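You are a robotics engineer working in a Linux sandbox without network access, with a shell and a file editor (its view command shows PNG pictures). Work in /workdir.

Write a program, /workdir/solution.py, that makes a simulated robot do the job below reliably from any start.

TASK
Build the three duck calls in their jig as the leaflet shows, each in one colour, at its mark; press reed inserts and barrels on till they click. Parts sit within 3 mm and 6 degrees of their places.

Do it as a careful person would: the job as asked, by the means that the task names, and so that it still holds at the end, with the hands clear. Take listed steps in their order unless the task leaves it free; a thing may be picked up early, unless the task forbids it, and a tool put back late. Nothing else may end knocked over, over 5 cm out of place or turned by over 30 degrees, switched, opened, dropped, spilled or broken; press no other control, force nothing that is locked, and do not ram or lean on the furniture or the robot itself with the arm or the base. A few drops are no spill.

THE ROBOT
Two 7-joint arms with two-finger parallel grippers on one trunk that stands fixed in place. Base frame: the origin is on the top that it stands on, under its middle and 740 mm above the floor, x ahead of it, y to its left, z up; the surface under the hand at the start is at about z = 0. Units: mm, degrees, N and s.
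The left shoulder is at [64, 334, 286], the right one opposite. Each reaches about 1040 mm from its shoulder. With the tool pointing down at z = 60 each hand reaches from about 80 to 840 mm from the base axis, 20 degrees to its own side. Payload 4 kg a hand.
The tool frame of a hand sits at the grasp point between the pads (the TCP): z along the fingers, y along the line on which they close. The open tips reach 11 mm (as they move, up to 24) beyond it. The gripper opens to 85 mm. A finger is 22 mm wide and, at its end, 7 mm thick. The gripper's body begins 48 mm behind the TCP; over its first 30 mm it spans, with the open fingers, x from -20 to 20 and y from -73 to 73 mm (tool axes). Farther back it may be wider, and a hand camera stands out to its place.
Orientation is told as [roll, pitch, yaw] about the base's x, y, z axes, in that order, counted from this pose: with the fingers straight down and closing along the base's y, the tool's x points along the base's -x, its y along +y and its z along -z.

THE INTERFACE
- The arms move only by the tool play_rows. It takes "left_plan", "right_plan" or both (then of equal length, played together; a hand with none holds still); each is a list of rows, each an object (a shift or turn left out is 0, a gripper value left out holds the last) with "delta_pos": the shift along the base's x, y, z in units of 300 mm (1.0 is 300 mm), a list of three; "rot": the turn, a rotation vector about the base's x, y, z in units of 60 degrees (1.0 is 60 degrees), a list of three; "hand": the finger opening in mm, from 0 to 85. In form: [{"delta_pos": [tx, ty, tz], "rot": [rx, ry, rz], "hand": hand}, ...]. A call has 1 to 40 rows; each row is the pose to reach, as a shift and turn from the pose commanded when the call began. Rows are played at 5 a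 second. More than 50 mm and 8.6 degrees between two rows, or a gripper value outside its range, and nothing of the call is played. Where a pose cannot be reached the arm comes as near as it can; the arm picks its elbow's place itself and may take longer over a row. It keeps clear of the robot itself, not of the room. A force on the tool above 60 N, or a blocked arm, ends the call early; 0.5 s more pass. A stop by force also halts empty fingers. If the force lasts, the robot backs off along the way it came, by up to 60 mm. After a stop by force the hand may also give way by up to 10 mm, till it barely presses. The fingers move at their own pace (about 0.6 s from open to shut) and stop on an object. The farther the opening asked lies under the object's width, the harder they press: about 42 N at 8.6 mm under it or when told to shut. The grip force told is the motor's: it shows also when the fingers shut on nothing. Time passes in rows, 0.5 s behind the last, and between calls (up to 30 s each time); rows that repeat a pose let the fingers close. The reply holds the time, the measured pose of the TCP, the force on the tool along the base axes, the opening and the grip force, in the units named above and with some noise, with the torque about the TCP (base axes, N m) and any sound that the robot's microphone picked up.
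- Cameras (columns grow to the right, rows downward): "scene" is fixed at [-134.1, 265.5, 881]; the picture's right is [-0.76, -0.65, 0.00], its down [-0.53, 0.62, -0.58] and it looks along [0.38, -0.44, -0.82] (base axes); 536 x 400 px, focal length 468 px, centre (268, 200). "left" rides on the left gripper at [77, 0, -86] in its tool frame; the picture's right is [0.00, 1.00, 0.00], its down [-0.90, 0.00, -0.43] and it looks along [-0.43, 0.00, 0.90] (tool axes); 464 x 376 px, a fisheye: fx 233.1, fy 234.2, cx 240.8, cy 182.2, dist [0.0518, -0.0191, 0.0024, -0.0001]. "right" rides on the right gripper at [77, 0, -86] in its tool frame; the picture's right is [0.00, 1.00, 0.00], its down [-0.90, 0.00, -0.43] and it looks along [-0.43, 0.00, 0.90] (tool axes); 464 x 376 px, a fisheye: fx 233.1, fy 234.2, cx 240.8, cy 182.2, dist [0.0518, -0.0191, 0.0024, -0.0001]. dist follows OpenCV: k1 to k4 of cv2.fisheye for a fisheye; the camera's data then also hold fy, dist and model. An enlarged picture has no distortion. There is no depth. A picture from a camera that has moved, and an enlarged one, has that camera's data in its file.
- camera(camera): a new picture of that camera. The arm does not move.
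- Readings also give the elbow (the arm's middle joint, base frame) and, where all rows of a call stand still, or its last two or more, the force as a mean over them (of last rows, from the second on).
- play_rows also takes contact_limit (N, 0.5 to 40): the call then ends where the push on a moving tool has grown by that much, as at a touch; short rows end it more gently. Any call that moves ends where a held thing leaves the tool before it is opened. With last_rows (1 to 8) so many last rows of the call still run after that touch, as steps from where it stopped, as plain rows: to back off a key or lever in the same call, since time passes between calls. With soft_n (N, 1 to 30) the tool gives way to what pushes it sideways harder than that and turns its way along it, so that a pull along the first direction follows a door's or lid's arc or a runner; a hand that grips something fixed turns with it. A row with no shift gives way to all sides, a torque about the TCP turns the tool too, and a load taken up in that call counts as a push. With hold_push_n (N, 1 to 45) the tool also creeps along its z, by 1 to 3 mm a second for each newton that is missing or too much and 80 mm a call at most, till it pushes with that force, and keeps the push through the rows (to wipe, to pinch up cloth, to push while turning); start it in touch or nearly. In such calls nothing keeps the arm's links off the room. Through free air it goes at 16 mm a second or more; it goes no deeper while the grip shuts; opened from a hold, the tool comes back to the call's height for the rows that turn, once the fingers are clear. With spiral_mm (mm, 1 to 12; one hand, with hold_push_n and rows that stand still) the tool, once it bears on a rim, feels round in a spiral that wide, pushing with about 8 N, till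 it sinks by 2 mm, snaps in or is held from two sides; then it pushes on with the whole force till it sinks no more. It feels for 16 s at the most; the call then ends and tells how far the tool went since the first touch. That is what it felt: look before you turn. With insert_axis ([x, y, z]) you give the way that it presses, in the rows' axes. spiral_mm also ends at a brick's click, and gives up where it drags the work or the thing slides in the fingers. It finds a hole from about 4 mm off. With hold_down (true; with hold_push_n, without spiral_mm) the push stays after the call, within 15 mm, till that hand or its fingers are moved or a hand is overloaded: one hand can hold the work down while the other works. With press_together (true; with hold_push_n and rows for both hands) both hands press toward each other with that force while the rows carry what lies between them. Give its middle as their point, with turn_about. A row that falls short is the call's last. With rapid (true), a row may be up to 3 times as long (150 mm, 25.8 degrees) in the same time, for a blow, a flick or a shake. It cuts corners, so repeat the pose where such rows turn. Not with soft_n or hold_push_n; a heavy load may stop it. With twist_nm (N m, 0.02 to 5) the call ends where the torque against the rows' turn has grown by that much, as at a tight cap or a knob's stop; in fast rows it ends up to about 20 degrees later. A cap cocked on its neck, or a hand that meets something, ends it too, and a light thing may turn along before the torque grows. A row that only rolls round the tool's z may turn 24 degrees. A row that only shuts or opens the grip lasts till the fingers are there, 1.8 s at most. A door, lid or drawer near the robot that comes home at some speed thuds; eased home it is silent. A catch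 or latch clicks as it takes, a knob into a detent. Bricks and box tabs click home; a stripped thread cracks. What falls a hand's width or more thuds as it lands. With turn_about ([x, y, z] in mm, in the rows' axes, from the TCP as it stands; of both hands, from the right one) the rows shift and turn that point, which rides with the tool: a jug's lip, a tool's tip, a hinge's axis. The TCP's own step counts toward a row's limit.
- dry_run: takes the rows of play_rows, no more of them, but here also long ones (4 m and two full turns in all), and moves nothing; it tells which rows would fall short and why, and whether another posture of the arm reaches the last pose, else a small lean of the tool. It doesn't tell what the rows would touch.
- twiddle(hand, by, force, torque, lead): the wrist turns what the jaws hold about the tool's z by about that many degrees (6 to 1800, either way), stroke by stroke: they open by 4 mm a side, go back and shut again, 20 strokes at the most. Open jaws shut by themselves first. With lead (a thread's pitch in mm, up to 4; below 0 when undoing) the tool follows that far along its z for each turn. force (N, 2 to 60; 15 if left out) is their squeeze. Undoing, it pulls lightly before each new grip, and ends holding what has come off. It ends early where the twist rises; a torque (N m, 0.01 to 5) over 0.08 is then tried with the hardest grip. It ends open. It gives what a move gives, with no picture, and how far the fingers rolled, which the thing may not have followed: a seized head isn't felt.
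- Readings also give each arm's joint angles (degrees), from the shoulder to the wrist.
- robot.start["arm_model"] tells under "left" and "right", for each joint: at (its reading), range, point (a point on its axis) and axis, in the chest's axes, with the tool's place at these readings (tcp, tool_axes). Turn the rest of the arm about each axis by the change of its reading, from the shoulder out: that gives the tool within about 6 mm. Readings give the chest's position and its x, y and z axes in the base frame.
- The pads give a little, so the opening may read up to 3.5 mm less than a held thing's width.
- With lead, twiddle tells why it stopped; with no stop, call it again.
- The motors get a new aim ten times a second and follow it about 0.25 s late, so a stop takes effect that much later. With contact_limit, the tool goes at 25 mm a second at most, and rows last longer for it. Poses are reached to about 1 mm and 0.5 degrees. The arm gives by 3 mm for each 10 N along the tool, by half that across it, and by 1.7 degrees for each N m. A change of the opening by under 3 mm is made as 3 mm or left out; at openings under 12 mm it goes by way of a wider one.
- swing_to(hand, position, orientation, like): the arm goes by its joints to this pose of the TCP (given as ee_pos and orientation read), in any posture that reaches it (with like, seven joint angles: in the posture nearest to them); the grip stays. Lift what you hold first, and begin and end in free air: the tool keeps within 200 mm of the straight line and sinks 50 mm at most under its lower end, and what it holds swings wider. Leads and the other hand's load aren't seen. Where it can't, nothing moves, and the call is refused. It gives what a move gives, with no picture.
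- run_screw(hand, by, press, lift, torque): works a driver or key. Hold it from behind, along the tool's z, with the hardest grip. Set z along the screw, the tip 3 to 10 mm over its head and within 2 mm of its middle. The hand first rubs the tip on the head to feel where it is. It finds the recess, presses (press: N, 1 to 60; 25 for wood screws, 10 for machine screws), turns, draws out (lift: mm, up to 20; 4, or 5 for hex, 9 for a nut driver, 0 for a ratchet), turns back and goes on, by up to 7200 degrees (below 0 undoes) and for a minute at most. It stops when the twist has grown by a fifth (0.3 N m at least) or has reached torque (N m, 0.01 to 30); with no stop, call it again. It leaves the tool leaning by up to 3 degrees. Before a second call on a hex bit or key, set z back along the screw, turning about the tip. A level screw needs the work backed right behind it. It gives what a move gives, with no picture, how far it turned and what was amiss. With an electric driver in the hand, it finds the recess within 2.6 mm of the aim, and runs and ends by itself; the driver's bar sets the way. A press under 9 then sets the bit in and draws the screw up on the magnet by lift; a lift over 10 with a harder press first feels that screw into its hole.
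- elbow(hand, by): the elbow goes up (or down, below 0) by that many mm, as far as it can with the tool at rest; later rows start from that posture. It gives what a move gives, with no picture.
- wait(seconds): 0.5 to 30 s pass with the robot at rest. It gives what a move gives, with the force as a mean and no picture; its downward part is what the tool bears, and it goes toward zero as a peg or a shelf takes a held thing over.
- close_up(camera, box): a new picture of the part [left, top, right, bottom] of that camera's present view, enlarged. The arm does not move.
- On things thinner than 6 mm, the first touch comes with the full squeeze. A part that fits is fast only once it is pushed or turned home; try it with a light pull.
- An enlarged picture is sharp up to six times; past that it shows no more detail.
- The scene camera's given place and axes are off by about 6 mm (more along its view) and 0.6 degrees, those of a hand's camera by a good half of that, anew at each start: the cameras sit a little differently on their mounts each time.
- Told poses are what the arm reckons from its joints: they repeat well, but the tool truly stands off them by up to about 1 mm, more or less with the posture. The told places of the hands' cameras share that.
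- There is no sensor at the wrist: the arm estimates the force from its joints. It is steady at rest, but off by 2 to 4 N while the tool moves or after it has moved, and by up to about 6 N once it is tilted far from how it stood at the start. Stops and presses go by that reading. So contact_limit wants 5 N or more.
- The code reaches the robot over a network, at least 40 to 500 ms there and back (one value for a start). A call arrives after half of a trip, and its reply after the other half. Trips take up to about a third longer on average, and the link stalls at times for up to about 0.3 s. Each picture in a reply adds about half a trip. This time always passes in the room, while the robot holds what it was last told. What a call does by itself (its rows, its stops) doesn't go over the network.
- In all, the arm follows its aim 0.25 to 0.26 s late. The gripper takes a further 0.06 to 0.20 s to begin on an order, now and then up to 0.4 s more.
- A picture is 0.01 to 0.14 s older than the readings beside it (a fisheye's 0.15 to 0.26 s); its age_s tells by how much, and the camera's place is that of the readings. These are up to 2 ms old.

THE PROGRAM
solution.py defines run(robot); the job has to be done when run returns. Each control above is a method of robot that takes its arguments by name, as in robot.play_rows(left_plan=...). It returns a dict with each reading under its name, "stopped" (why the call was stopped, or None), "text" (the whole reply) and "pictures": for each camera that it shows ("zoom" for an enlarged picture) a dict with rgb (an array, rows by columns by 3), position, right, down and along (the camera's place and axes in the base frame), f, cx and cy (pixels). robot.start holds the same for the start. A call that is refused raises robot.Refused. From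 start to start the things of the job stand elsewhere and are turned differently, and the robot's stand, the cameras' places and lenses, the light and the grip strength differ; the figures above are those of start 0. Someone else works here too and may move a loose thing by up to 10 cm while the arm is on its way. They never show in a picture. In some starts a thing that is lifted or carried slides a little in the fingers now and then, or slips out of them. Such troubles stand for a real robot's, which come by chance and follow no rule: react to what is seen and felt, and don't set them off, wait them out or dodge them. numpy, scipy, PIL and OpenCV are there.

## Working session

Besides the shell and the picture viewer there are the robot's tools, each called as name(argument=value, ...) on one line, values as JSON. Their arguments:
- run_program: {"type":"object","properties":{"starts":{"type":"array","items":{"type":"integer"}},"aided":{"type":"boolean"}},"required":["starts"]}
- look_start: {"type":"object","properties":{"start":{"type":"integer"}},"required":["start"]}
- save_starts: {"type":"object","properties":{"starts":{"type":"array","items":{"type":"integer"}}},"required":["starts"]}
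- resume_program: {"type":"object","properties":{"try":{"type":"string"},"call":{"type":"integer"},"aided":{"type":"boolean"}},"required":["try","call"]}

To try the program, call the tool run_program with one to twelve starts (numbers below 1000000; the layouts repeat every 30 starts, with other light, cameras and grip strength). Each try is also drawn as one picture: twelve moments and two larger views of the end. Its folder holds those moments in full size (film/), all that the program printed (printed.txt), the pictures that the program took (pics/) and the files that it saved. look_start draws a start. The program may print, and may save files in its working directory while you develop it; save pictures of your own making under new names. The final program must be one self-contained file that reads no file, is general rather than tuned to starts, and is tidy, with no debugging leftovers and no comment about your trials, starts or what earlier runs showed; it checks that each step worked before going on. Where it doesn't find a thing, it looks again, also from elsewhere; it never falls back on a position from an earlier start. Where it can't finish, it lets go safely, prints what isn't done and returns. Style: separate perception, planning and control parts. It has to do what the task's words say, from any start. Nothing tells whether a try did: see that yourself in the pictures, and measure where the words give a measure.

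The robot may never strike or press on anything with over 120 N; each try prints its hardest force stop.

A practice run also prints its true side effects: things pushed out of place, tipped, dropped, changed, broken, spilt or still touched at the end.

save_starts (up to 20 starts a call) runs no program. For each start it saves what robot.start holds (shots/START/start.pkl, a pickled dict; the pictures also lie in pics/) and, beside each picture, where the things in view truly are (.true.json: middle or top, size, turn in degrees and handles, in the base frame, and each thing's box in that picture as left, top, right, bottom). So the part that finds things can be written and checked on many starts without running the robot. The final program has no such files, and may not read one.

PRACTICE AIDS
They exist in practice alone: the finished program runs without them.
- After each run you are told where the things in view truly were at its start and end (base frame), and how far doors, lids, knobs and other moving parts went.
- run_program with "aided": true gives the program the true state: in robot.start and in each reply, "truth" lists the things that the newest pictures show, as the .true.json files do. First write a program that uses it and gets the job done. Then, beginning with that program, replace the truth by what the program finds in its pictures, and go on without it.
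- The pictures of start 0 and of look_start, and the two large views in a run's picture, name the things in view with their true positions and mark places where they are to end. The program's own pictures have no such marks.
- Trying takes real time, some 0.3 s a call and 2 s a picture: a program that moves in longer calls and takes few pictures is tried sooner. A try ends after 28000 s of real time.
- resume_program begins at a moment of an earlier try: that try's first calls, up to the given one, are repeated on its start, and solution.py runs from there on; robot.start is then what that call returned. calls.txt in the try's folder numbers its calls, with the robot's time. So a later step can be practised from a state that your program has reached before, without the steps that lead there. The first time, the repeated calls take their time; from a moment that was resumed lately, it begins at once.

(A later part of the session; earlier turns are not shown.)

```bash
cd /workdir; cat src/d_perception.py
```

```text
# ======================================================================================
# Perception
# ======================================================================================

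def log_colour(rgb):
    """Redness, yellowness and brightness, as logarithms."""
    red, green, blue = np.log(rgb + 6.0).transpose(2, 0, 1)
    return np.dstack([red - green, green - blue, 0.3 * red + 0.6 * green + 0.1 * blue])


def over(value, threshold, softness):
    return np.clip(0.5 + (value - threshold) / (2 * softness), 0, 1)


def tint_map(image, tint):
    """How well each pixel of a levelled image matches a tint, from 0 to 1."""
    red, yellow, bright = image.transpose(2, 0, 1)
    if tint == "green":
        return over(-red, 0.33, 0.08)
    if tint == "orange":
        return over(red - 0.12 * np.minimum(yellow, 1.2), 0.13, 0.06)
    if tint == "white":
        return over(-red, 0.11, 0.04) * over(red, -0.34, 0.06) * over(-yellow, 0.14, 0.06) * over(bright, -1.4, 0.2)
    if tint == "brass":
        return over(yellow, 0.36, 0.2) * over(red, -0.12, 0.06) * over(-red, -0.26, 0.06)
    if tint == "pale":
        return over(-red, 0.05, 0.03) * over(red, -0.16, 0.03) * over(yellow, -0.18, 0.05) * over(bright, 0.0, 0.08)
    if tint == "dark":
        return over(-bright, 0.28, 0.15) * over(red, -0.14, 0.08)
    return np.maximum.reduce([tint_map(image, colour) for colour in COLOURS])


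class Camera:
    """A hand's camera: where it sits, and how the table looks to it."""

    def __init__(self, side, start):
        self.lens = start["pictures"][side]
        tool = tool_pose(start[f"{side}_ee_pos"], *start[f"{side}_orientation"])
        self.mount = inverse(tool) @ self.told_pose(self.lens)
        self.correction = np.eye(4)
        self.table = None

    @staticmethod
    def told_pose(picture):
        pose = shift(picture["position"])
        pose[:3, :3] = Rotation.from_matrix(np.transpose([picture[k] for k in ("right", "down", "along")])).as_matrix()
        return pose

    def box(self, tool, points, border=6):
        """A square part of the fisheye picture that holds the points."""
        x, y, z = local(tool @ self.mount @ self.correction, points).T
        r = np.hypot(x, y) + 1e-9
        angle = np.arctan2(r, z)
        angle = angle * np.polyval([*self.lens["dist"][::-1], 1], angle ** 2)
        pixels = np.c_[self.lens["cx"] + self.lens["f"] * angle * x / r, self.lens["cy"] + self.lens["fy"] * angle * y / r]
        size = np.array(self.lens["rgb"].shape[1::-1])
        half = np.clip(np.ptp(pixels, axis=0).max() / 2 + border, 40, 150)
        centre = np.clip((pixels.min(0) + pixels.max(0)) / 2, half, size - half)
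        return np.r_[centre - half, centre + half]

    def learn_table(self, pictures):
        """The commonest hue in pictures from high up is the table's."""
        hues = np.vstack([log_colour(cv2.resize(p["rgb"], (58, 58), interpolation=cv2.INTER_AREA).astype(np.float32))
                          .reshape(-1, 3)[:, :2] for p in pictures])
        counts, *bins = np.histogram2d(*hues.T, bins=(np.arange(0.1, 0.8, 0.02), np.arange(0.1, 1.2, 0.03)))
        peak = np.unravel_index(cv2.GaussianBlur(counts, (0, 0), 1.5).argmax(), counts.shape)
        hue = np.array([edges[i] for edges, i in zip(bins, peak)])
        for _ in range(3):
            hue = np.median(hues[(np.abs(hues - hue) < (0.08, 0.14)).all(1)], axis=0)
        self.table = hue

    def levelled(self, picture):
        """The picture in log colours relative to the table, whatever its exposure."""
        image = log_colour(cv2.GaussianBlur(picture["rgb"].astype(np.float32), (0, 0), 0.8))
        image[..., :2] -= self.table
        table = (np.abs(image[..., :2]) < (0.06, 0.12)).all(-1)
        image[..., 2] -= np.percentile(image[..., 2][table] if table.mean() > 0.04 else image[..., 2], 65)
        return image


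class View:
    """One or more enlarged pictures from one place, joined into one image."""

    def __init__(self, camera, pictures, robot_spheres):
        self.camera, self.robot_spheres = camera, robot_spheres
        self.told = camera.told_pose(pictures[0])
        self.focal = float(np.median([p["f"] for p in pictures])) * (1 if len(pictures) == 1 else 0.8)
        scales = [self.focal / p["f"] for p in pictures]
        lows = np.array([(-p["cx"] * k, -p["cy"] * k) for p, k in zip(pictures, scales)])
        highs = lows + [np.multiply(p["rgb"].shape[1::-1], k) for p, k in zip(pictures, scales)]
        self.centre = -lows.min(0) - 0.5
        self.size = tuple(int(v) for v in np.round(highs.max(0) - lows.min(0)))
        self.image = np.zeros((*self.size[::-1], 3), np.float32)
        self.filled = np.zeros(self.size[::-1], np.uint8)
        for picture, k, low in sorted(zip(pictures, scales, lows - lows.min(0)), key=lambda item: -item[1]):
            warp = np.c_[k * np.eye(2), low + (k - 1) / 2]
            inside = cv2.warpAffine(np.ones(picture["rgb"].shape[:2], np.uint8), warp, self.size, flags=cv2.INTER_NEAREST)
            tile = cv2.warpAffine(camera.levelled(picture), warp, self.size, borderMode=cv2.BORDER_REPLICATE)
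            self.image[inside > 0], self.filled = tile[inside > 0], self.filled | inside
        self.maps = {}

    @property
    def pose(self):
        return self.told @ self.camera.correction

    def unmasked(self):
        """The same view, for things that the robot doesn't hide."""
        view = copy.copy(self)
        view.robot_spheres = np.zeros((0, 3)), np.zeros(0)
        return view

    def project(self, points, pose=None):
        seen = local(self.pose if pose is None else pose, points)
        return self.centre + self.focal * seen[..., :2] / np.maximum(seen[..., 2:], 1.0)

    def read(self, image, pixels):
        """The image's values at the pixels, zero outside."""
        column, row = np.moveaxis(np.clip(np.rint(pixels), -1, self.size).astype(int), -1, 0)
        inside = (column >= 0) & (row >= 0) & (column < self.size[0]) & (row < self.size[1])
        return image[row * inside, column * inside] * inside

    def tint(self, name):
        if name not in self.maps:
            self.maps[name] = (255 * tint_map(self.image, name)).astype(np.uint8) * self.filled
        return self.maps[name]

    def hidden(self, points, things, margin, steps=30):
        """Which points are hidden by the robot, or by the things grown by the margin."""
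        rays = origin(self.pose) - points
        reach = np.linalg.norm(rays, axis=-1) - 30
        rays = unit(rays)
        centres, radii = self.robot_spheres
        along = rays @ centres.T - (rays * points).sum(-1)[:, None]
        squared = (centres ** 2).sum(-1) - 2 * points @ centres.T + (points ** 2).sum(-1)[:, None]
        nearest = np.clip(along, 0, reach[:, None])
        hidden = (squared - 2 * nearest * along + nearest ** 2 < (radii + 3) ** 2).any(1)
        for thing in things:
            size = np.linalg.norm(placed(thing.pose, thing.shape.corners) - thing.middle, axis=1).max() + margin
            closest = ((thing.middle - points) * rays).sum(-1)
            near = np.flatnonzero(np.linalg.norm(np.cross(thing.middle - points, rays), axis=-1) < size)
            t = np.clip(closest[near, None] + np.linspace(-size, size, steps), 0, reach[near, None])
            march = local(thing.pose, points[near, None] + t[..., None] * rays[near, None])
            hidden[near] |= thing.shape.depth(march).max(1, initial=-np.inf) > -margin
        return hidden


def showing(views, tint, points, doubt=0.0):
    """The mean match of the tint over groups of points (..., points, 3), in all the views together.

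    doubt is a number of further views that are taken to show nothing.
    """
    total = seen = 0.0
    for view in views:
        pixels = view.project(points)
        total, seen = total + view.read(view.tint(tint), pixels).mean(-1) / 255, seen + view.read(view.filled, pixels).mean(-1)
    return total / np.maximum(seen + doubt, 0.5)


def rate(views, shape, tint, poses, things=()):
    """For each pose, how well the shape shows there: its tint inside and not around it.

    Agreement of several views counts for more; the things may hide it from a view.
    """
    core, middles = placed(poses, shape.core), placed(poses, shape.middle[None])[:, 0]
    total, weight = np.zeros(len(poses)), np.zeros(len(poses))
    for view in views:
        seen = view.read(view.filled, view.project(core)).mean(1)
        index = np.flatnonzero(seen > 0.5)
        spots, spot_of = np.unique(np.round(middles[index] / 4) * 4, axis=0, return_inverse=True)
        index = index[~view.hidden(spots, things, 4)[spot_of.ravel()]]
        inside = view.read(view.tint(tint), view.project(core[index])).mean(1) / 255 / seen[index]
        pixels = view.project(shape.surround(poses[index], origin(view.pose)))
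        around = (view.read(view.tint(tint), pixels) / 255 + 0.4 * (1 - view.read(view.filled, pixels))).mean(2)
        total[index] += seen[index] ** 3 * inside * (1 - (around.mean(1) + around.max(1)) / 2)
        weight[index] += seen[index] ** 3
    return total / (weight + (0.5 if len(views) > 1 else 0.01))


def search(rating, shape, seeds, spread, keep=4):
    """The best distinct poses near the seeds, as (score, pose); spread is in mm and in degrees."""
    scores = np.concatenate([np.zeros(0), *(rating(seeds[i:i + 8000]) for i in range(0, len(seeds), 8000))])
    middles, best = placed(seeds, shape.middle[None])[:, 0], []
    while len(best) < keep and scores.max(initial=0) > 0.05:
        best.append(seeds[scores.argmax()])
        scores[np.linalg.norm(middles - middles[scores.argmax()], axis=1) < 25] = 0
    if not best:
        return []
    best, random = np.array(best), np.random.default_rng(0)
    for scale in (1, 1, 0.6, 0.35, 0.2):
        steps = random.normal(size=(80, 3)) * scale
        steps[0] = 0
        pivot = shift(placed(best, shape.middle[None]))
        trials = pivot @ shift(steps * (spread[0], spread[0], 0)) @ turn(Z, steps[:, 2] * spread[1]) @ inverse(pivot) @ best[:, None]
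        scores = rating(trials.reshape(-1, 4, 4)).reshape(len(best), -1)
        best = trials[np.arange(len(best)), scores.argmax(1)]
    return sorted(zip(scores.max(1), best), key=lambda found: -found[0])


def seed_poses(views, shape, tint, stances, spots):
    """The stances, with the shape's middle over those spots at which some view shows the tint."""
    seeds = []
    for stance in stances:
        middle = placed(stance, shape.middle[None])[0]
        probes = spots[:, None] + placed(stance, shape.core[::len(shape.core) // 6 + 1]) - middle * (1, 1, 0)
        likely = np.zeros(len(spots), bool)
        for view in views:
            likely |= view.read(view.tint(tint), view.project(probes)).mean(1) > 110
        seeds.append(shift(spots[likely] - middle * (1, 1, 0)) @ stance)
    return np.concatenate(seeds)


@dataclass
class Match:
    """Edges of a model (points, in its own frame) and where they were found in one view."""
    view: View
    points: np.ndarray
    pixels: np.ndarray
    normals: np.ndarray

    def errors(self, pose, camera=None):
        return ((self.view.project(placed(pose, self.points), camera) - self.pixels) * self.normals).sum(1)


def visible_edges(view, thing, others):
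    """A match whose pixels are where the view should show the thing's edges."""
    points, tangents = thing.shape.edges(local(thing.pose, origin(view.pose)))
    world = placed(thing.pose, points)
    pixels = view.project(world)
    along = unit(view.project(placed(thing.pose, points + 0.1 * tangents)) - pixels)
    keep = np.all([view.read(view.filled, pixels + step) for step in ((5, 5), (-5, -5))], axis=0)
    keep &= ~view.hidden(world, others, 1.5, 40)
    towards = unit(local(thing.pose, origin(view.pose)) - points)
    keep &= thing.shape.depth(points[:, None] + np.geomspace(0.5, 90, 40)[:, None] * towards[:, None]).max(1) < 0.25
    return Match(view, points[keep], pixels[keep], along[keep][:, ::-1] * (1, -1))


def edge_profiles(match, reach):
    """How sharply the image changes across each edge point, every half pixel out to the reach."""
    across = np.arange(-reach - 0.5, reach + 0.6, 0.5)[None, :, None] * match.normals[:, None]
    profile = 0
    for slide in (-1.5, 0, 1.5):
        where = (match.pixels[:, None] + slide * match.normals[:, None, ::-1] * (1, -1) + across).astype(np.float32)
        profile = profile + cv2.remap(match.view.image, where[..., 0], where[..., 1], cv2.INTER_LINEAR) / 3
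    rgb = np.exp(profile @ ((0.7, -0.3, -0.3), (0.1, 0.1, -0.9), (1, 1, 1))) * (0.65, 0.6, 0.35)
    level = np.linalg.norm(rgb.mean(1, keepdims=True), axis=2)
    return np.linalg.norm(rgb[:, 2:] - rgb[:, :-2], axis=2) / (level + 0.08)


def found_edges(match, reach):
    """The match with its pixels moved to the sharpest edge within reach; points without one are left out."""
    sharpness = edge_profiles(match, reach)
    offsets = np.arange(-reach, reach + 0.1, 0.5)
    rows = np.arange(len(sharpness))
    peak = np.clip(np.argmax(sharpness * np.exp(-0.5 * (offsets / reach) ** 2), 1), 1, len(offsets) - 2)
    before, top, after = (sharpness[rows, peak + i] for i in (-1, 0, 1))
    offset = offsets[peak] + 0.25 * (before - after) / np.minimum(before - 2 * top + after, -1e-6)
    keep = (top > 0.022) & (top >= before) & (top >= after)
    return Match(match.view, match.points[keep], (match.pixels + offset[:, None] * match.normals)[keep], match.normals[keep])


def fit(views, thing, spread, others=(), frame=None):
    """Move a thing till its edges lie on those in the views.

    spread tells how far it may be off: three shifts and three turns, in the frame (the base's axes
    at its middle, if none). Returns its pose, the share of its edges that were found, and the matches.
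    """
    frame = shift(thing.middle) if frame is None else frame
    spread = np.asarray(spread, float)
    free = np.eye(6)[spread > 0] * spread
    random = np.random.default_rng(0)

    def pose_at(x):
        step = x @ free
        return frame @ shift(step[:3]) @ twist(step[3:]) @ inverse(frame) @ thing.pose

    def expected(x):
        trial = Thing(thing.name, thing.shape, pose_at(x))
        return [match for match in (visible_edges(view, trial, others) for view in views) if len(match.points) > 8]

    def errors(x, matches):
        return np.concatenate([match.errors(pose_at(x)) for match in matches])

    x = np.zeros(len(free))
    for scale in (1.0, 0.3):
        matches = expected(x)
        if not matches:
            return thing.pose, 0.0, []
        slopes = np.array([errors(x + 0.05 * step, matches) for step in np.eye(len(x))]) / 0.05
        reach = int(np.clip(2.5 * scale * np.linalg.norm(slopes, axis=0).max(), 4, 70))
        sharpness = np.vstack([edge_profiles(match, reach) for match in matches])
        sharpness = sharpness / (sharpness + 0.07)
        elite, width = np.zeros((1, len(x))), scale
        for _ in range(5):
            trials = elite[random.integers(len(elite), size=1500)] + random.normal(size=(1500, len(x))) * width
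            trials[:len(elite)] = elite
            blurred = cv2.GaussianBlur(sharpness, (0, 1), max(1.0, 0.25 * reach * width / scale))
            columns = np.clip(np.rint(2 * (trials @ slopes + reach)), 0, 4 * reach).astype(int)
            merit = blurred[np.arange(len(blurred)), columns].mean(1) - 0.002 * ((x + trials) ** 2).sum(1)
            elite, width = trials[np.argsort(-merit)[:40]], width * 0.5
        x = x + elite[0]
    for reach in (3, 2):
        wanted = expected(x)
        matches = [found_edges(match, reach) for match in wanted]
        if sum(len(match.points) for match in matches) < 12:
            return thing.pose, 0.0, []
        x = least_squares(lambda x: np.r_[errors(x, matches), np.repeat(x * 0.35, 16)], x, loss="soft_l1", f_scale=0.5, max_nfev=8).x
    return pose_at(x), (np.abs(errors(x, matches)) < 1).sum() / sum(len(match.points) for match in wanted), matches


def fit_held(view, part, tool, opening):
    """The pose of a part between the fingers, and the share of its edges found.

    It is taken to sit as expected unless a pose to which it may have slid fits clearly better.
    """
    view = view.unmasked()
    tip, half = fingertip(opening), opening / 2
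    hand = [Thing("hand", Box(*corners), tool) for corners in (
        ((-10, half + 2.5, tip - 60), (10, half + 20, tip - 1)), ((-10, -half - 20, tip - 60), (10, -half - 2.5, tip - 1)),
        ((-19, -40, -80), (19, 40, -47)))]
    pads = shift(origin(tool) + (tip - 8) * axis_of(tool)) @ turn(Z, heading(tool[:3, 1]) - 90)
    steady = fit([view], part, (0.9, 0.5, 0.4, 0, 0.3, 0), hand, pads)[:2]
    slides = pads @ shift(lattice((-3.5, 0, 3.5), (0,), (-6, -3, 0, 2)))[:, None] @ turn(Y, (-6.0, 0, 6)) @ inverse(pads) @ steady[0]
    trials = [fit([view], Thing(part.name, part.shape, pose), (1.5, 0.3, 1.5, 0, 2.5, 0), hand, pads)[:2] for pose in slides.reshape(-1, 4, 4)]
    slid = max(trials, key=lambda trial: trial[1])
    note("held", steady[1], local(part.pose, origin(steady[0])), "slid", slid[1], origin(slid[0]) - origin(steady[0]), rotvec_between(steady[0], slid[0]))
    return slid if slid[1] > max(steady[1] + 0.15, 0.45) else steady


def calibrate(camera, jig, views, fingers, finger_view):
    """Set a camera's correction so that its views of the jig and of its own fingers agree.

    Returns the jig's pose and the misfit in pixels.
    """
    fits = [fit([view], jig, (6, 6, 4, 0.5, 0.5, 1.2)) for view in views]
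    matches = [found[0] for _, share, found in fits if share > 0.5]
    if len(matches) < 2:
        return jig.pose, np.inf
    _, share, found = fit([finger_view.unmasked()], fingers, (0, 2.5, 3, 0, 0, 0), frame=fingers.pose)
    finger_matches = found if share > 0.3 else []
    note("fingers", share, local(fingers.pose, origin(_)), [round(float(f[1]), 2) for f in fits])
    spread = np.array([20, 20, 0.2, 0.15, 0.15, 3, 3, 3, 3, 0.4, 0.4, 0.4])

    def unpacked(x):
        return jig.pose @ shift(x[:3]) @ twist(x[3:6]), shift(x[6:9]) @ twist(x[9:])

    def errors(x):
        pose, correction = unpacked(x)
        return np.concatenate([*(match.errors(pose, match.view.told @ correction) for match in matches),
                               *(match.errors(fingers.pose, match.view.told @ correction) / 3 for match in finger_matches),
                               np.repeat(x / spread * 0.3, 25)])

    solution = least_squares(errors, np.zeros(12), loss="soft_l1", f_scale=0.7)
    pose, camera.correction = unpacked(solution.x)
    note("calibrated", solution.x, origin(pose), heading(pose[:3, 0]))
    return pose, float(np.median(np.abs(solution.fun[:-300])))


def facing_score(views, colour, poses):
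    """For each pose of an insert: its colour should show on its round back, and not on its reed."""
    score = 0.0
    for view in views:
        towards = unit(np.einsum("nji,nj->ni", poses[:, :3, :3], origin(view.pose) - origin(poses)))
        score = score + towards[:, 0] * (showing([view], colour, placed(poses, REED)) - 0.5) * (colour != "white")
    return score


def table_spots(spacing):
    return lattice(np.arange(-220, 780, spacing), np.arange(-720, 720, spacing), (0,))


def stances(kind, lying):
    """The poses in which a part can rest on the table, at the origin."""
    if not lying:
        return np.eye(4)[None]
    height, tilt = kind.lying
    return shift(height * Z) @ turn(Z, np.arange(0, 180, 20.0)) @ turn(Y, tilt) @ shift(-kind.shape.middle)


def end_for_end(part):
    pivot = shift(part.middle)
    return pivot @ turn(Z, 180) @ inverse(pivot) @ part.pose


def best_order(scores):
    """The colours for three places, from a score for each place (rows) and colour (columns)."""
    order = max(itertools.permutations(range(3)), key=lambda order: scores[range(3), order].sum())
    return [COLOURS[i] for i in order]


class Scene:
    """What is known of the table."""

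    def __init__(self):
        self.leaflet = self.jig = self.block = None
        self.parts = [Thing(f"{colour} {kind.name}", kind.shape, None, kind, colour)
                      for kind in KINDS for colour in (("brass",) * 3 if kind is BAND else COLOURS)]
        self.calls = {colour: [] for colour in COLOURS}
        self.sockets = {}

    @property
    def things(self):
        return [thing for thing in (self.leaflet, self.jig, self.block, *self.parts) if thing and thing.pose is not None]

    @property
    def loose(self):
        return [part for part in self.parts if not any(part in call for call in self.calls.values())]

    def around(self, thing):
        return [other for other in self.things if other is not thing]

    def home(self, kind, colour):
        return self.jig.pose @ shift((0, self.sockets[colour], kind.home))

    def find_leaflet(self, views):
        def rating(poses):
            around = showing(views, "white", LEAFLET.surround(poses, None))
            return showing(views, "white", placed(poses, LEAFLET.core), doubt=1) * (1 - (around.mean(1) + around.max(1)) / 2)

        spots = lattice(np.arange(250, 800, 16), np.arange(-500, 500, 24), (0,))
        seeds = (shift(spots)[:, None] @ turn(Z, np.arange(-30, 31, 6.0)) @ LEAFLET_STANCE).reshape(-1, 4, 4)
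        for score, pose in search(rating, LEAFLET, seeds, (10, 2.5), keep=20)[:1]:
            note("leaflet", score, origin(pose))
            if score > 0.28:
                self.leaflet = Thing("leaflet", LEAFLET, pose, berth=8)

    def find_jig(self, views):
        def rating(poses):
            marks = showing(views, "any", placed(poses, np.vstack(MARKS)))
            return (rate(views, JIG, "dark", poses, self.things) + marks) / 2

        seeds = seed_poses(views, JIG, "dark", turn(Z, np.arange(0, 360, 12.0)), table_spots(12))
        about_marks = shift(np.mean(MARKS, (0, 1))) @ turn(Z, (0.0, 180.0)) @ shift(-np.mean(MARKS, (0, 1)))
        candidates = [Thing("jig", JIG, pose) for score, found in search(rating, JIG, seeds, (6, 4), keep=12)[:2] if score > 0.4
                      for pose in found @ about_marks]
        shares = [sum(sorted(fit([view], jig, (4, 4, 0, 0, 0, 1), self.things)[1] for view in views)[-3:]) / 3 for jig in candidates]
        note("jig", np.array(shares), [origin(jig.pose) for jig in candidates])
        if max(shares, default=0) > 0.5:
            self.jig = candidates[np.argmax(shares)]
            marks = placed(self.jig.pose, np.vstack(MARKS)).reshape(3, -1, 3)
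            self.sockets = dict(zip(best_order(np.transpose([showing(views, c, marks) for c in COLOURS])), SOCKETS))

    def find_inserts(self, views, cover):
        """The block, the colour in each of its slots, and the side that the reeds face."""
        wanted = {part.colour: part for part in self.loose if part.kind is INSERT}
        seeds = seed_poses(views, BLOCK, "pale", turn(Z, np.arange(0, 180, 12.0)), table_spots(8))
        found = search(lambda poses: rate(views, BLOCK, "pale", poses, cover), BLOCK, seeds, (4, 4))
        if not found or found[0][0] < 0.45:
            return
        self.block = block = Thing("reed block", BLOCK, found[0][1])
        block.pose = fit(views, block, (2, 2, 0, 0, 0, 1.5), cover)[0]
        slots = block.pose @ shift(np.outer(SLOTS, Y) + SLOT_FLOOR * Z)
        scores = np.transpose([showing(views, colour, placed(slots, INSERT.shape.core)) for colour in COLOURS])
        present = [(slot, colour) for slot, row, colour in zip(slots, scores, best_order(scores))
                   if colour in wanted and row[COLOURS.index(colour)] > 0.2]
        sides = turn(Z, (0.0, 180.0))
        facing = sum((facing_score(views, colour, slot @ sides) for slot, colour in present), np.zeros(2))
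        note("block", found[0][0], scores, facing)
        for slot, colour in present:
            wanted[colour].pose = slot @ sides[facing.argmax()]

    def find_parts(self, views):
        """Find all loose parts anew; those that don't show are left without a pose."""
        for part in self.loose:
            part.pose = None
        self.block = None
        cover = self.things
        self.find_inserts(views, cover)
        candidates = []
        for kind, colour in dict.fromkeys((part.kind, part.colour) for part in self.loose if part.kind is not INSERT):
            lying = kind is BARREL
            seeds = seed_poses(views, kind.shape, colour, stances(kind, lying), table_spots(8 if lying else 5))
            seeds = seeds[self.jig.distance(placed(seeds, kind.shape.middle[None])[:, 0] * (1, 1, 0)) > 8]
            found = search(lambda poses: rate(views, kind.shape, colour, poses, cover), kind.shape, seeds, (3, 7 * lying), keep=6)
            note(kind.name, colour, np.array([score for score, _ in found]))
            candidates += [(score, kind, colour, pose) for score, pose in found if score > kind.least_score]
        for _, kind, colour, pose in sorted(candidates, key=lambda candidate: -candidate[0]):
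            part = next((p for p in self.loose if p.kind is kind and p.colour == colour and p.pose is None), None)
            middle = placed(pose, kind.shape.middle[None])
            if part and all(thing.distance(middle)[0] > 2 for thing in self.things):
                part.pose = pose
        for part in self.loose:
            if part.pose is not None and not part.upright:
                self.settle(views, part)

    def settle(self, views, part):
        """Fit a resting part's edges, a lying one either way round. Returns the share of them found."""
        others, spread = self.around(part), (2, 2, 0, 0, 0, 0 if part.upright else 2.5)
        if not part.upright:
            trials = [Thing(part.name, part.shape, pose) for pose in (part.pose, end_for_end(part))]
            shares = [sum(fit([view], trial, spread, others)[1] for view in views) for trial in trials]
            note("ends", part.name, np.array(shares))
            part.pose = trials[int(np.argmax(shares))].pose
        part.pose, share, _ = fit(views, part, spread, others)
        note("settle", share, part.middle)
        return share

    def find_near(self, view, part):
        """Look for a part close to where it was, and update its pose. Returns whether it shows there."""
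        if part.kind is INSERT:
            return self.find_slot_near(view, part)
        seeds = shift(lattice(*[np.arange(-15, 16, 2.5)] * 2, (0,))) @ part.pose
        found = search(lambda poses: rate([view], part.shape, part.colour, poses), part.shape, seeds, (1.5, 0 if part.upright else 4), 1)
        note("near", part.name, [(round(float(score), 2), origin(pose) - origin(part.pose)) for score, pose in found])
        if not found or found[0][0] < 0.3:
            return False
        part.pose = found[0][1]
        return self.settle([view], part) > 0.35

    def find_slot_near(self, view, part):
        block = self.block
        seeds = shift(lattice(*[np.arange(-15, 16, 3)] * 2, (0,))) @ block.pose
        found = search(lambda poses: rate([view], BLOCK, "pale", poses), BLOCK, seeds, (2, 2), 1)
        if not found or found[0][0] < 0.3:
            return False
        pose, share, _ = fit([view], Thing(block.name, BLOCK, found[0][1]), (2.5, 2.5, 0, 0, 0, 2), self.around(block))
        note("near block", found[0][0], share, origin(pose) - origin(block.pose), rotvec_between(block.pose, pose))
        if share < 0.35:
            return False
        for insert in self.loose:
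            if insert.kind is INSERT and insert.pose is not None:
                insert.pose = pose @ inverse(block.pose) @ insert.pose
        block.pose = pose
        fitted, share, _ = fit([view], part, (0.6, 0.6, 0, 0, 0, 1.5), self.around(part))
        colour = showing([view], part.colour, placed(part.pose, part.shape.core))
        note("near insert", share, colour, origin(fitted) - origin(part.pose))
        part.pose = fitted
        return share > 0.3 or colour > 0.3
```

```bash
cd /workdir; cat src/e_planning.py src/f_hand.py
```

```text
# ======================================================================================
# Planning
# ======================================================================================

HIGH = 350.0
BACK_OFF = 65.0
TIP_PAST_AXIS = 8.0
SWIVELS = np.array([0.0, -20, 20, -40, 40])
MIN_SLACK = 7.0


@dataclass
class Transfer:
    """How one hand takes a part to its goal."""
    side: str
    posture: np.ndarray  # at the entry, high above the part
    grip: np.ndarray     # the tool's pose in the part's frame
    route: np.ndarray    # tool poses from above the part to above its goal
    goal: np.ndarray     # the part's pose at the end
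    cost: float


def grip_pose(kind, spin, lean):
    """The tool's pose in a part's frame, leaning from the part's axis about the closing line."""
    height = kind.grip_floor + TIP_PAST_AXIS * np.cos(np.radians(lean)) + PAD_HALF_WIDTH * np.abs(np.sin(np.radians(lean)))
    return (shift(height[..., None] * Z) @ tool_pose(np.zeros(3), pitch=lean, yaw=spin)
            @ shift((TIP_PAST_AXIS - fingertip(kind.grip_width)) * Z))


def backed_off(pose, distance=BACK_OFF):
    return pose @ shift(-distance * Z)


def legs(poses, counts):
    """Straight paths through stacks of poses; the first pose is left out."""
    return np.stack([blend(a, b, t) for a, b, n in zip(poses, poses[1:], counts) for t in np.arange(1, n + 1) / n], 1)


def routes(first, last, spin, pivot, curved, steps=12):
    """Paths from first to last that turn the tool by spin, straight or in an arc about pivot."""
    a, b = origin(first) - pivot, origin(last) - pivot
    sweep = np.where(curved, wrap(heading(b) - heading(a)), 0.0)
    b = (turn(Z, -sweep)[:, :3, :3] @ b[..., None])[..., 0]
    tilt = rotvec_between(first, turn(Z, -spin) @ last)
    return np.stack([moved_to(turn(Z, t * spin) @ twist(t * tilt) @ first,
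                              pivot + (turn(Z, t * sweep)[:, :3, :3] @ (a + t * (b - a))[..., None])[..., 0])
                     for t in np.linspace(0, 1, steps + 1)], 1)


class Planner:
    """Chooses hands, grips, postures and routes that keep clear of everything known."""

    def __init__(self, arms, scene):
        self.arms, self.scene = arms, scene
        self.parked = {side: self.hover_posture(side, tool_pose((190, 620 * arm.outward, 380), yaw=-60 * arm.outward))
                       for side, arm in arms.items()}

    def hover_posture(self, side, pose):
        arm = self.arms[side]
        options = arm.solve(np.tile(pose, (len(SWIVELS), 1, 1)), SWIVELS)
        return options[np.argmin(np.abs(SWIVELS) / 40 + np.maximum(0, 25 - arm.slack(options)))]

    def room(self, centres, radii, rods, ignore=()):
        """The least gap between spheres and the things and rods, for each set of spheres."""
        gap = np.full(centres.shape[:-1], np.inf)
        low = centres[..., 2] - radii < 330
        for thing in self.scene.things:
            if thing not in ignore:
                gap[low] = np.minimum(gap[low], thing.distance(centres[low]))
        for start, end, radius in rods:
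            gap = np.minimum(gap, rod_distance(centres, start, end, radius + 8))
        return (gap - radii).min(-1)

    def other_arm(self, side):
        other = SIDES[1 - SIDES.index(side)]
        return self.arms[other].rods(self.parked[other])

    def hand_room(self, side, poses, opening, ignore=()):
        hand = hand_spheres(opening)
        centres, radii = placed(poses, hand[:, :3]), hand[:, 3]
        rods = [*MAST, *self.other_arm(side), *self.arms[side].rods(self.parked[side])[:2]]
        table = (centres[..., 2] - radii)[..., radii > 5].min(-1) - 4
        return np.minimum(self.room(centres, radii, rods, ignore), table)

    def link_room(self, side, q):
        centres, radii = self.arms[side].link_spheres(q)
        return self.room(centres, radii, [*MAST, *self.other_arm(side)])

    def strain(self, side, q, path):
        """A cost for postures along paths: infinite where the arm can't follow."""
        arm = self.arms[side]
        slack = arm.slack(q).min(1)
        miss = np.linalg.norm(origin(arm.pose(q)) - origin(path), axis=-1).max(1)
        cost = np.maximum(0, 25 - slack) / 6 + np.maximum(0, 45 - q[..., 3].min(1)) / 10
        return np.where((slack > MIN_SLACK) & (miss < 3) & (q[..., 3].min(1) > 20), cost, np.inf)

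    @staticmethod
    def crowding(room):
        return np.where(room > 0, np.maximum(0, 16 - room) / 4, np.inf)

    def viewpoints(self, side, thing):
        """Two ways to see a thing, from opposite sides if possible: a high posture and poses under it."""
        arm, found = self.arms[side], []
        for yaw in np.arange(0, 360, 20.0):
            high = tool_pose(thing.middle * (1, 1, 0) + HIGH * Z, yaw=yaw) @ shift(35 * X)
            low = at_height(high, 190) @ shift(-25 * X)
            path, q = legs([high[None], low[None]], [5]), self.hover_posture(side, high)
            cost = self.strain(side, arm.track(q[None], path), path)[0] + abs(q[2]) / 60 + abs(np.sin(np.radians(yaw)))
            clear = self.hand_room(side, path, 85).min() > 10
            if np.isfinite(cost):
                found.append((cost + 2 * (not clear), yaw, q, [high, low] if clear else [high]))
        pairs = itertools.combinations(found, 2)
        best = min(pairs, key=lambda p: p[0][0] + p[1][0] - abs(wrap(p[0][1] - p[1][1])) / 30, default=found)
        return [option[2:] for option in best]

    def grips(self, part):
        """The grips worth trying, and how little each is liked."""
        if part.upright:
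            spins = (0, 180) if part.kind.keyed else range(0, 360, 30)
            spin, lean = np.reshape(np.meshgrid(spins, (0, -15, 15, -30, 30)), (2, -1))
            return grip_pose(part.kind, spin, lean), np.maximum(lean / 5, -lean / 8)
        level = heading(part.pose[2, :3])
        lean = np.tile((45.0, 35, 55, 65, 80), 2)
        flipped = np.repeat((0, 1), 5)
        return grip_pose(part.kind, level + 180 * (1 - flipped), lean * (2 * flipped - 1)), np.abs(lean - 45) / 10 + 3 * flipped

    def approaches(self, side, part, grips, costs):
        """For each way to reach the part: the grip's index, the postures at entry and grasp, and a cost."""
        arm, grasps = self.arms[side], part.pose @ grips
        above = backed_off(grasps)
        path = legs([grasps, grasps, above, arm.raised(above, HIGH)], (1, 4, 6))
        costs = costs + self.crowding(self.hand_room(side, path, part.kind.opening, [part]).min(1))
        index = np.repeat(np.flatnonzero(np.isfinite(costs)), len(SWIVELS))
        if not len(index):
            return index, None, None, None
        swivel = np.resize(SWIVELS, len(index))
        q = arm.track(arm.solve(grasps[index], swivel), path[index])
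        costs = costs[index] + np.abs(swivel) / 50 + self.strain(side, q, path[index]) + self.crowding(self.link_room(side, q).min(1))
        best = np.argsort(costs)[:min(40, np.isfinite(costs).sum())]
        return index[best], q[best, -1], q[best, 0], costs[best]

    def transfer(self, part, goals, near=(), sides=SIDES):
        """The best way to bring a part to one of the goals, or None. It may touch the things in near."""
        grips, costs = self.grips(part)
        found = [self.transfer_by(side, part, goals, grips, costs, [part, *near]) for side in sides]
        return min(filter(None, found), key=lambda plan: plan.cost, default=None)

    def transfer_by(self, side, part, goals, grips, costs, near):
        arm, kind = self.arms[side], part.kind
        index, entries, starts, costs = self.approaches(side, part, grips, costs)
        if not len(index):
            return None
        places = goals[None] @ grips[index][:, None]
        leaving = np.stack([places, backed_off(places, BACK_OFF / 2), backed_off(places), shift(40 * Z) @ places], 2)
        costs = costs[:, None] + self.crowding(self.hand_room(side, leaving, kind.opening, near).min(2))
        tallest = max(placed(thing.pose, thing.shape.length * Z[None])[0, 2] for thing in self.scene.things if thing.kind and thing is not part)
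        low = max(tallest, kind.entry) + 30
        best = None
        for curved, foot, surcharge in ((False, low, 0), (True, low, 0.3), (True, 300, 2)):
            pick, goal = np.nonzero(costs + surcharge < (best.cost if best else np.inf))
            grasps, ends = part.pose @ grips[index[pick]], places[pick, goal]
            spin = wrap(heading(ends[:, :3, 1]) - heading(grasps[:, :3, 1]))
            both = np.r_[np.arange(len(spin)), np.flatnonzero(np.abs(spin) > 90)]
            spin = np.r_[spin, (spin - 360 * np.sign(spin))[both[len(spin):]]]
            cost = costs[pick, goal][both] + surcharge + np.abs(spin) / 240
            keep = np.argsort(cost)[:300]
            if not len(keep):
                continue
            spin, cost, (pick, goal, grasps, ends) = spin[keep], cost[keep], (v[both[keep]] for v in (pick, goal, grasps, ends))
            height = foot + origin(ends)[:, 2] - origin(goals[goal])[:, 2]
            route = routes(at_height(grasps, height), at_height(ends, height), spin, arm.shoulder * (1, 1, 0), curved)
            away = backed_off(ends)
            path = np.concatenate([legs([grasps, route[:, 0]], [5]), route[:, 1:],
                                   legs([route[:, -1], ends, away, arm.raised(away, HIGH)], (4, 2, 4))], 1)
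            q = arm.track(starts[pick], path)
            cost = cost + self.strain(side, q, path)
            for i in np.argsort(cost)[:min(40, np.isfinite(cost).sum())]:
                if best and cost[i] >= best.cost:
                    break
                grip = grips[index[pick[i]]]
                load = placed(route[i] @ inverse(grip), np.linspace(0, kind.shape.length, 5)[:, None] * Z)
                room = min(self.hand_room(side, path[i], kind.opening, near).min(), self.link_room(side, q[i]).min(),
                           self.room(load, np.full(5, kind.shape.radius), MAST, near).min())
                total = cost[i] + float(self.crowding(room)) / 2
                if total < (best.cost if best else np.inf):
                    best = Transfer(side, entries[pick[i]], grip, route[i], goals[goal[i]], total)
        return best


# ======================================================================================
# Control: one hand
# ======================================================================================

GIVE = 0.3  # mm for each newton of push


class Trouble(Exception):
    """A step didn't work."""


class Link:
    """The robot, with its newest readings."""

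    def __init__(self, robot):
        self.robot = robot
        self.readings = robot.start
        self.clicked = False

    def call(self, control, **arguments):
        try:
            reply = getattr(self.robot, control)(**arguments)
        except self.robot.Refused as refusal:
            raise Trouble(f"{control} was refused: {refusal}") from refusal
        if "left_ee_pos" in reply:
            self.readings = reply
        self.clicked |= "snap" in str(reply.get("heard"))
        if reply.get("heard") or reply.get("stopped"): note("  heard", self.readings["clock"], reply.get("heard"), str(reply.get("stopped"))[:110])
        return reply


class Hand:
    def __init__(self, side, link):
        self.side, self.link = side, link
        self.unloaded = np.zeros(3)

    def reading(self, name):
        return np.array(self.link.readings[f"{self.side}_{name}"], float)

    @property
    def pose(self):
        return tool_pose(self.reading("ee_pos"), *self.reading("orientation"))

    @property
    def posture(self):
        return self.reading("joint angles")

    @property
    def opening(self):
        return float(self.reading("grip_width"))

    @property
    def force(self):
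        return self.reading("wrist_force")

    @property
    def push(self):
        """The force on the tool since the last tare."""
        return self.force - self.unloaded

    def tare(self):
        self.unloaded = self.force

    def holds(self, kind):
        return abs(self.opening - kind.grip_width) < 2.5

    def play(self, poses, opening=None, **options):
        start = self.pose
        rows = [{"delta_pos": ((origin(pose) - origin(start)) / 300).tolist(), "rot": (rotvec_between(start, pose) / 60).tolist()}
                for pose in poses]
        if opening is not None:
            rows = [{**row, "hand": float(opening)} for row in rows]
        return self.link.call("play_rows", **{f"{self.side}_plan": rows}, **options)

    def rows_through(self, waypoints, step):
        poses = [self.pose]
        for goal in waypoints:
            last = poses[-1]
            count = int(max(np.linalg.norm(origin(goal) - origin(last)) / step, np.linalg.norm(rotvec_between(last, goal)) / 7)) + 1
            poses += [blend(last, goal, (i + 1) / count) for i in range(count)]
        return poses[1:]

    def move(self, *waypoints, step=35.0, rest=1, opening=None, **options):
        """Go through the waypoints; returns the reply of the last call, which tells of a stop."""
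        poses = self.rows_through(waypoints, step) + [waypoints[-1]] * rest
        for first in range(0, len(poses), 40):
            reply = self.play(poses[first:first + 40], opening, **options)
            if reply["stopped"]:
                break
        return reply

    def go(self, *waypoints, **options):
        """A move through free air that has to arrive."""
        reply = self.move(*waypoints, **options)
        miss = np.linalg.norm(origin(self.pose) - origin(waypoints[-1]))
        if reply["stopped"] or miss > 12:
            raise Trouble(f"the {self.side} hand ended {miss:.0f} mm short: {reply['stopped']}")

    def nudge(self, by):
        self.play([shift(by) @ self.pose] * 2)

    def set_fingers(self, opening):
        return self.play([self.pose] * 3, opening)

    def swing(self, pose, posture):
        reply = self.link.call("swing_to", hand=self.side, position=origin(pose).tolist(),
                               orientation=tool_angles(pose).tolist(), like=np.asarray(posture).tolist())
        if reply["stopped"]:
            raise Trouble(f"the {self.side} arm's swing was stopped: {reply['stopped']}")

    def pause(self):
        self.link.call("wait", seconds=0.5)

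    def zoom(self, box):
        return self.link.call("close_up", camera=self.side, box=[int(v) for v in box])["pictures"]["zoom"]
```

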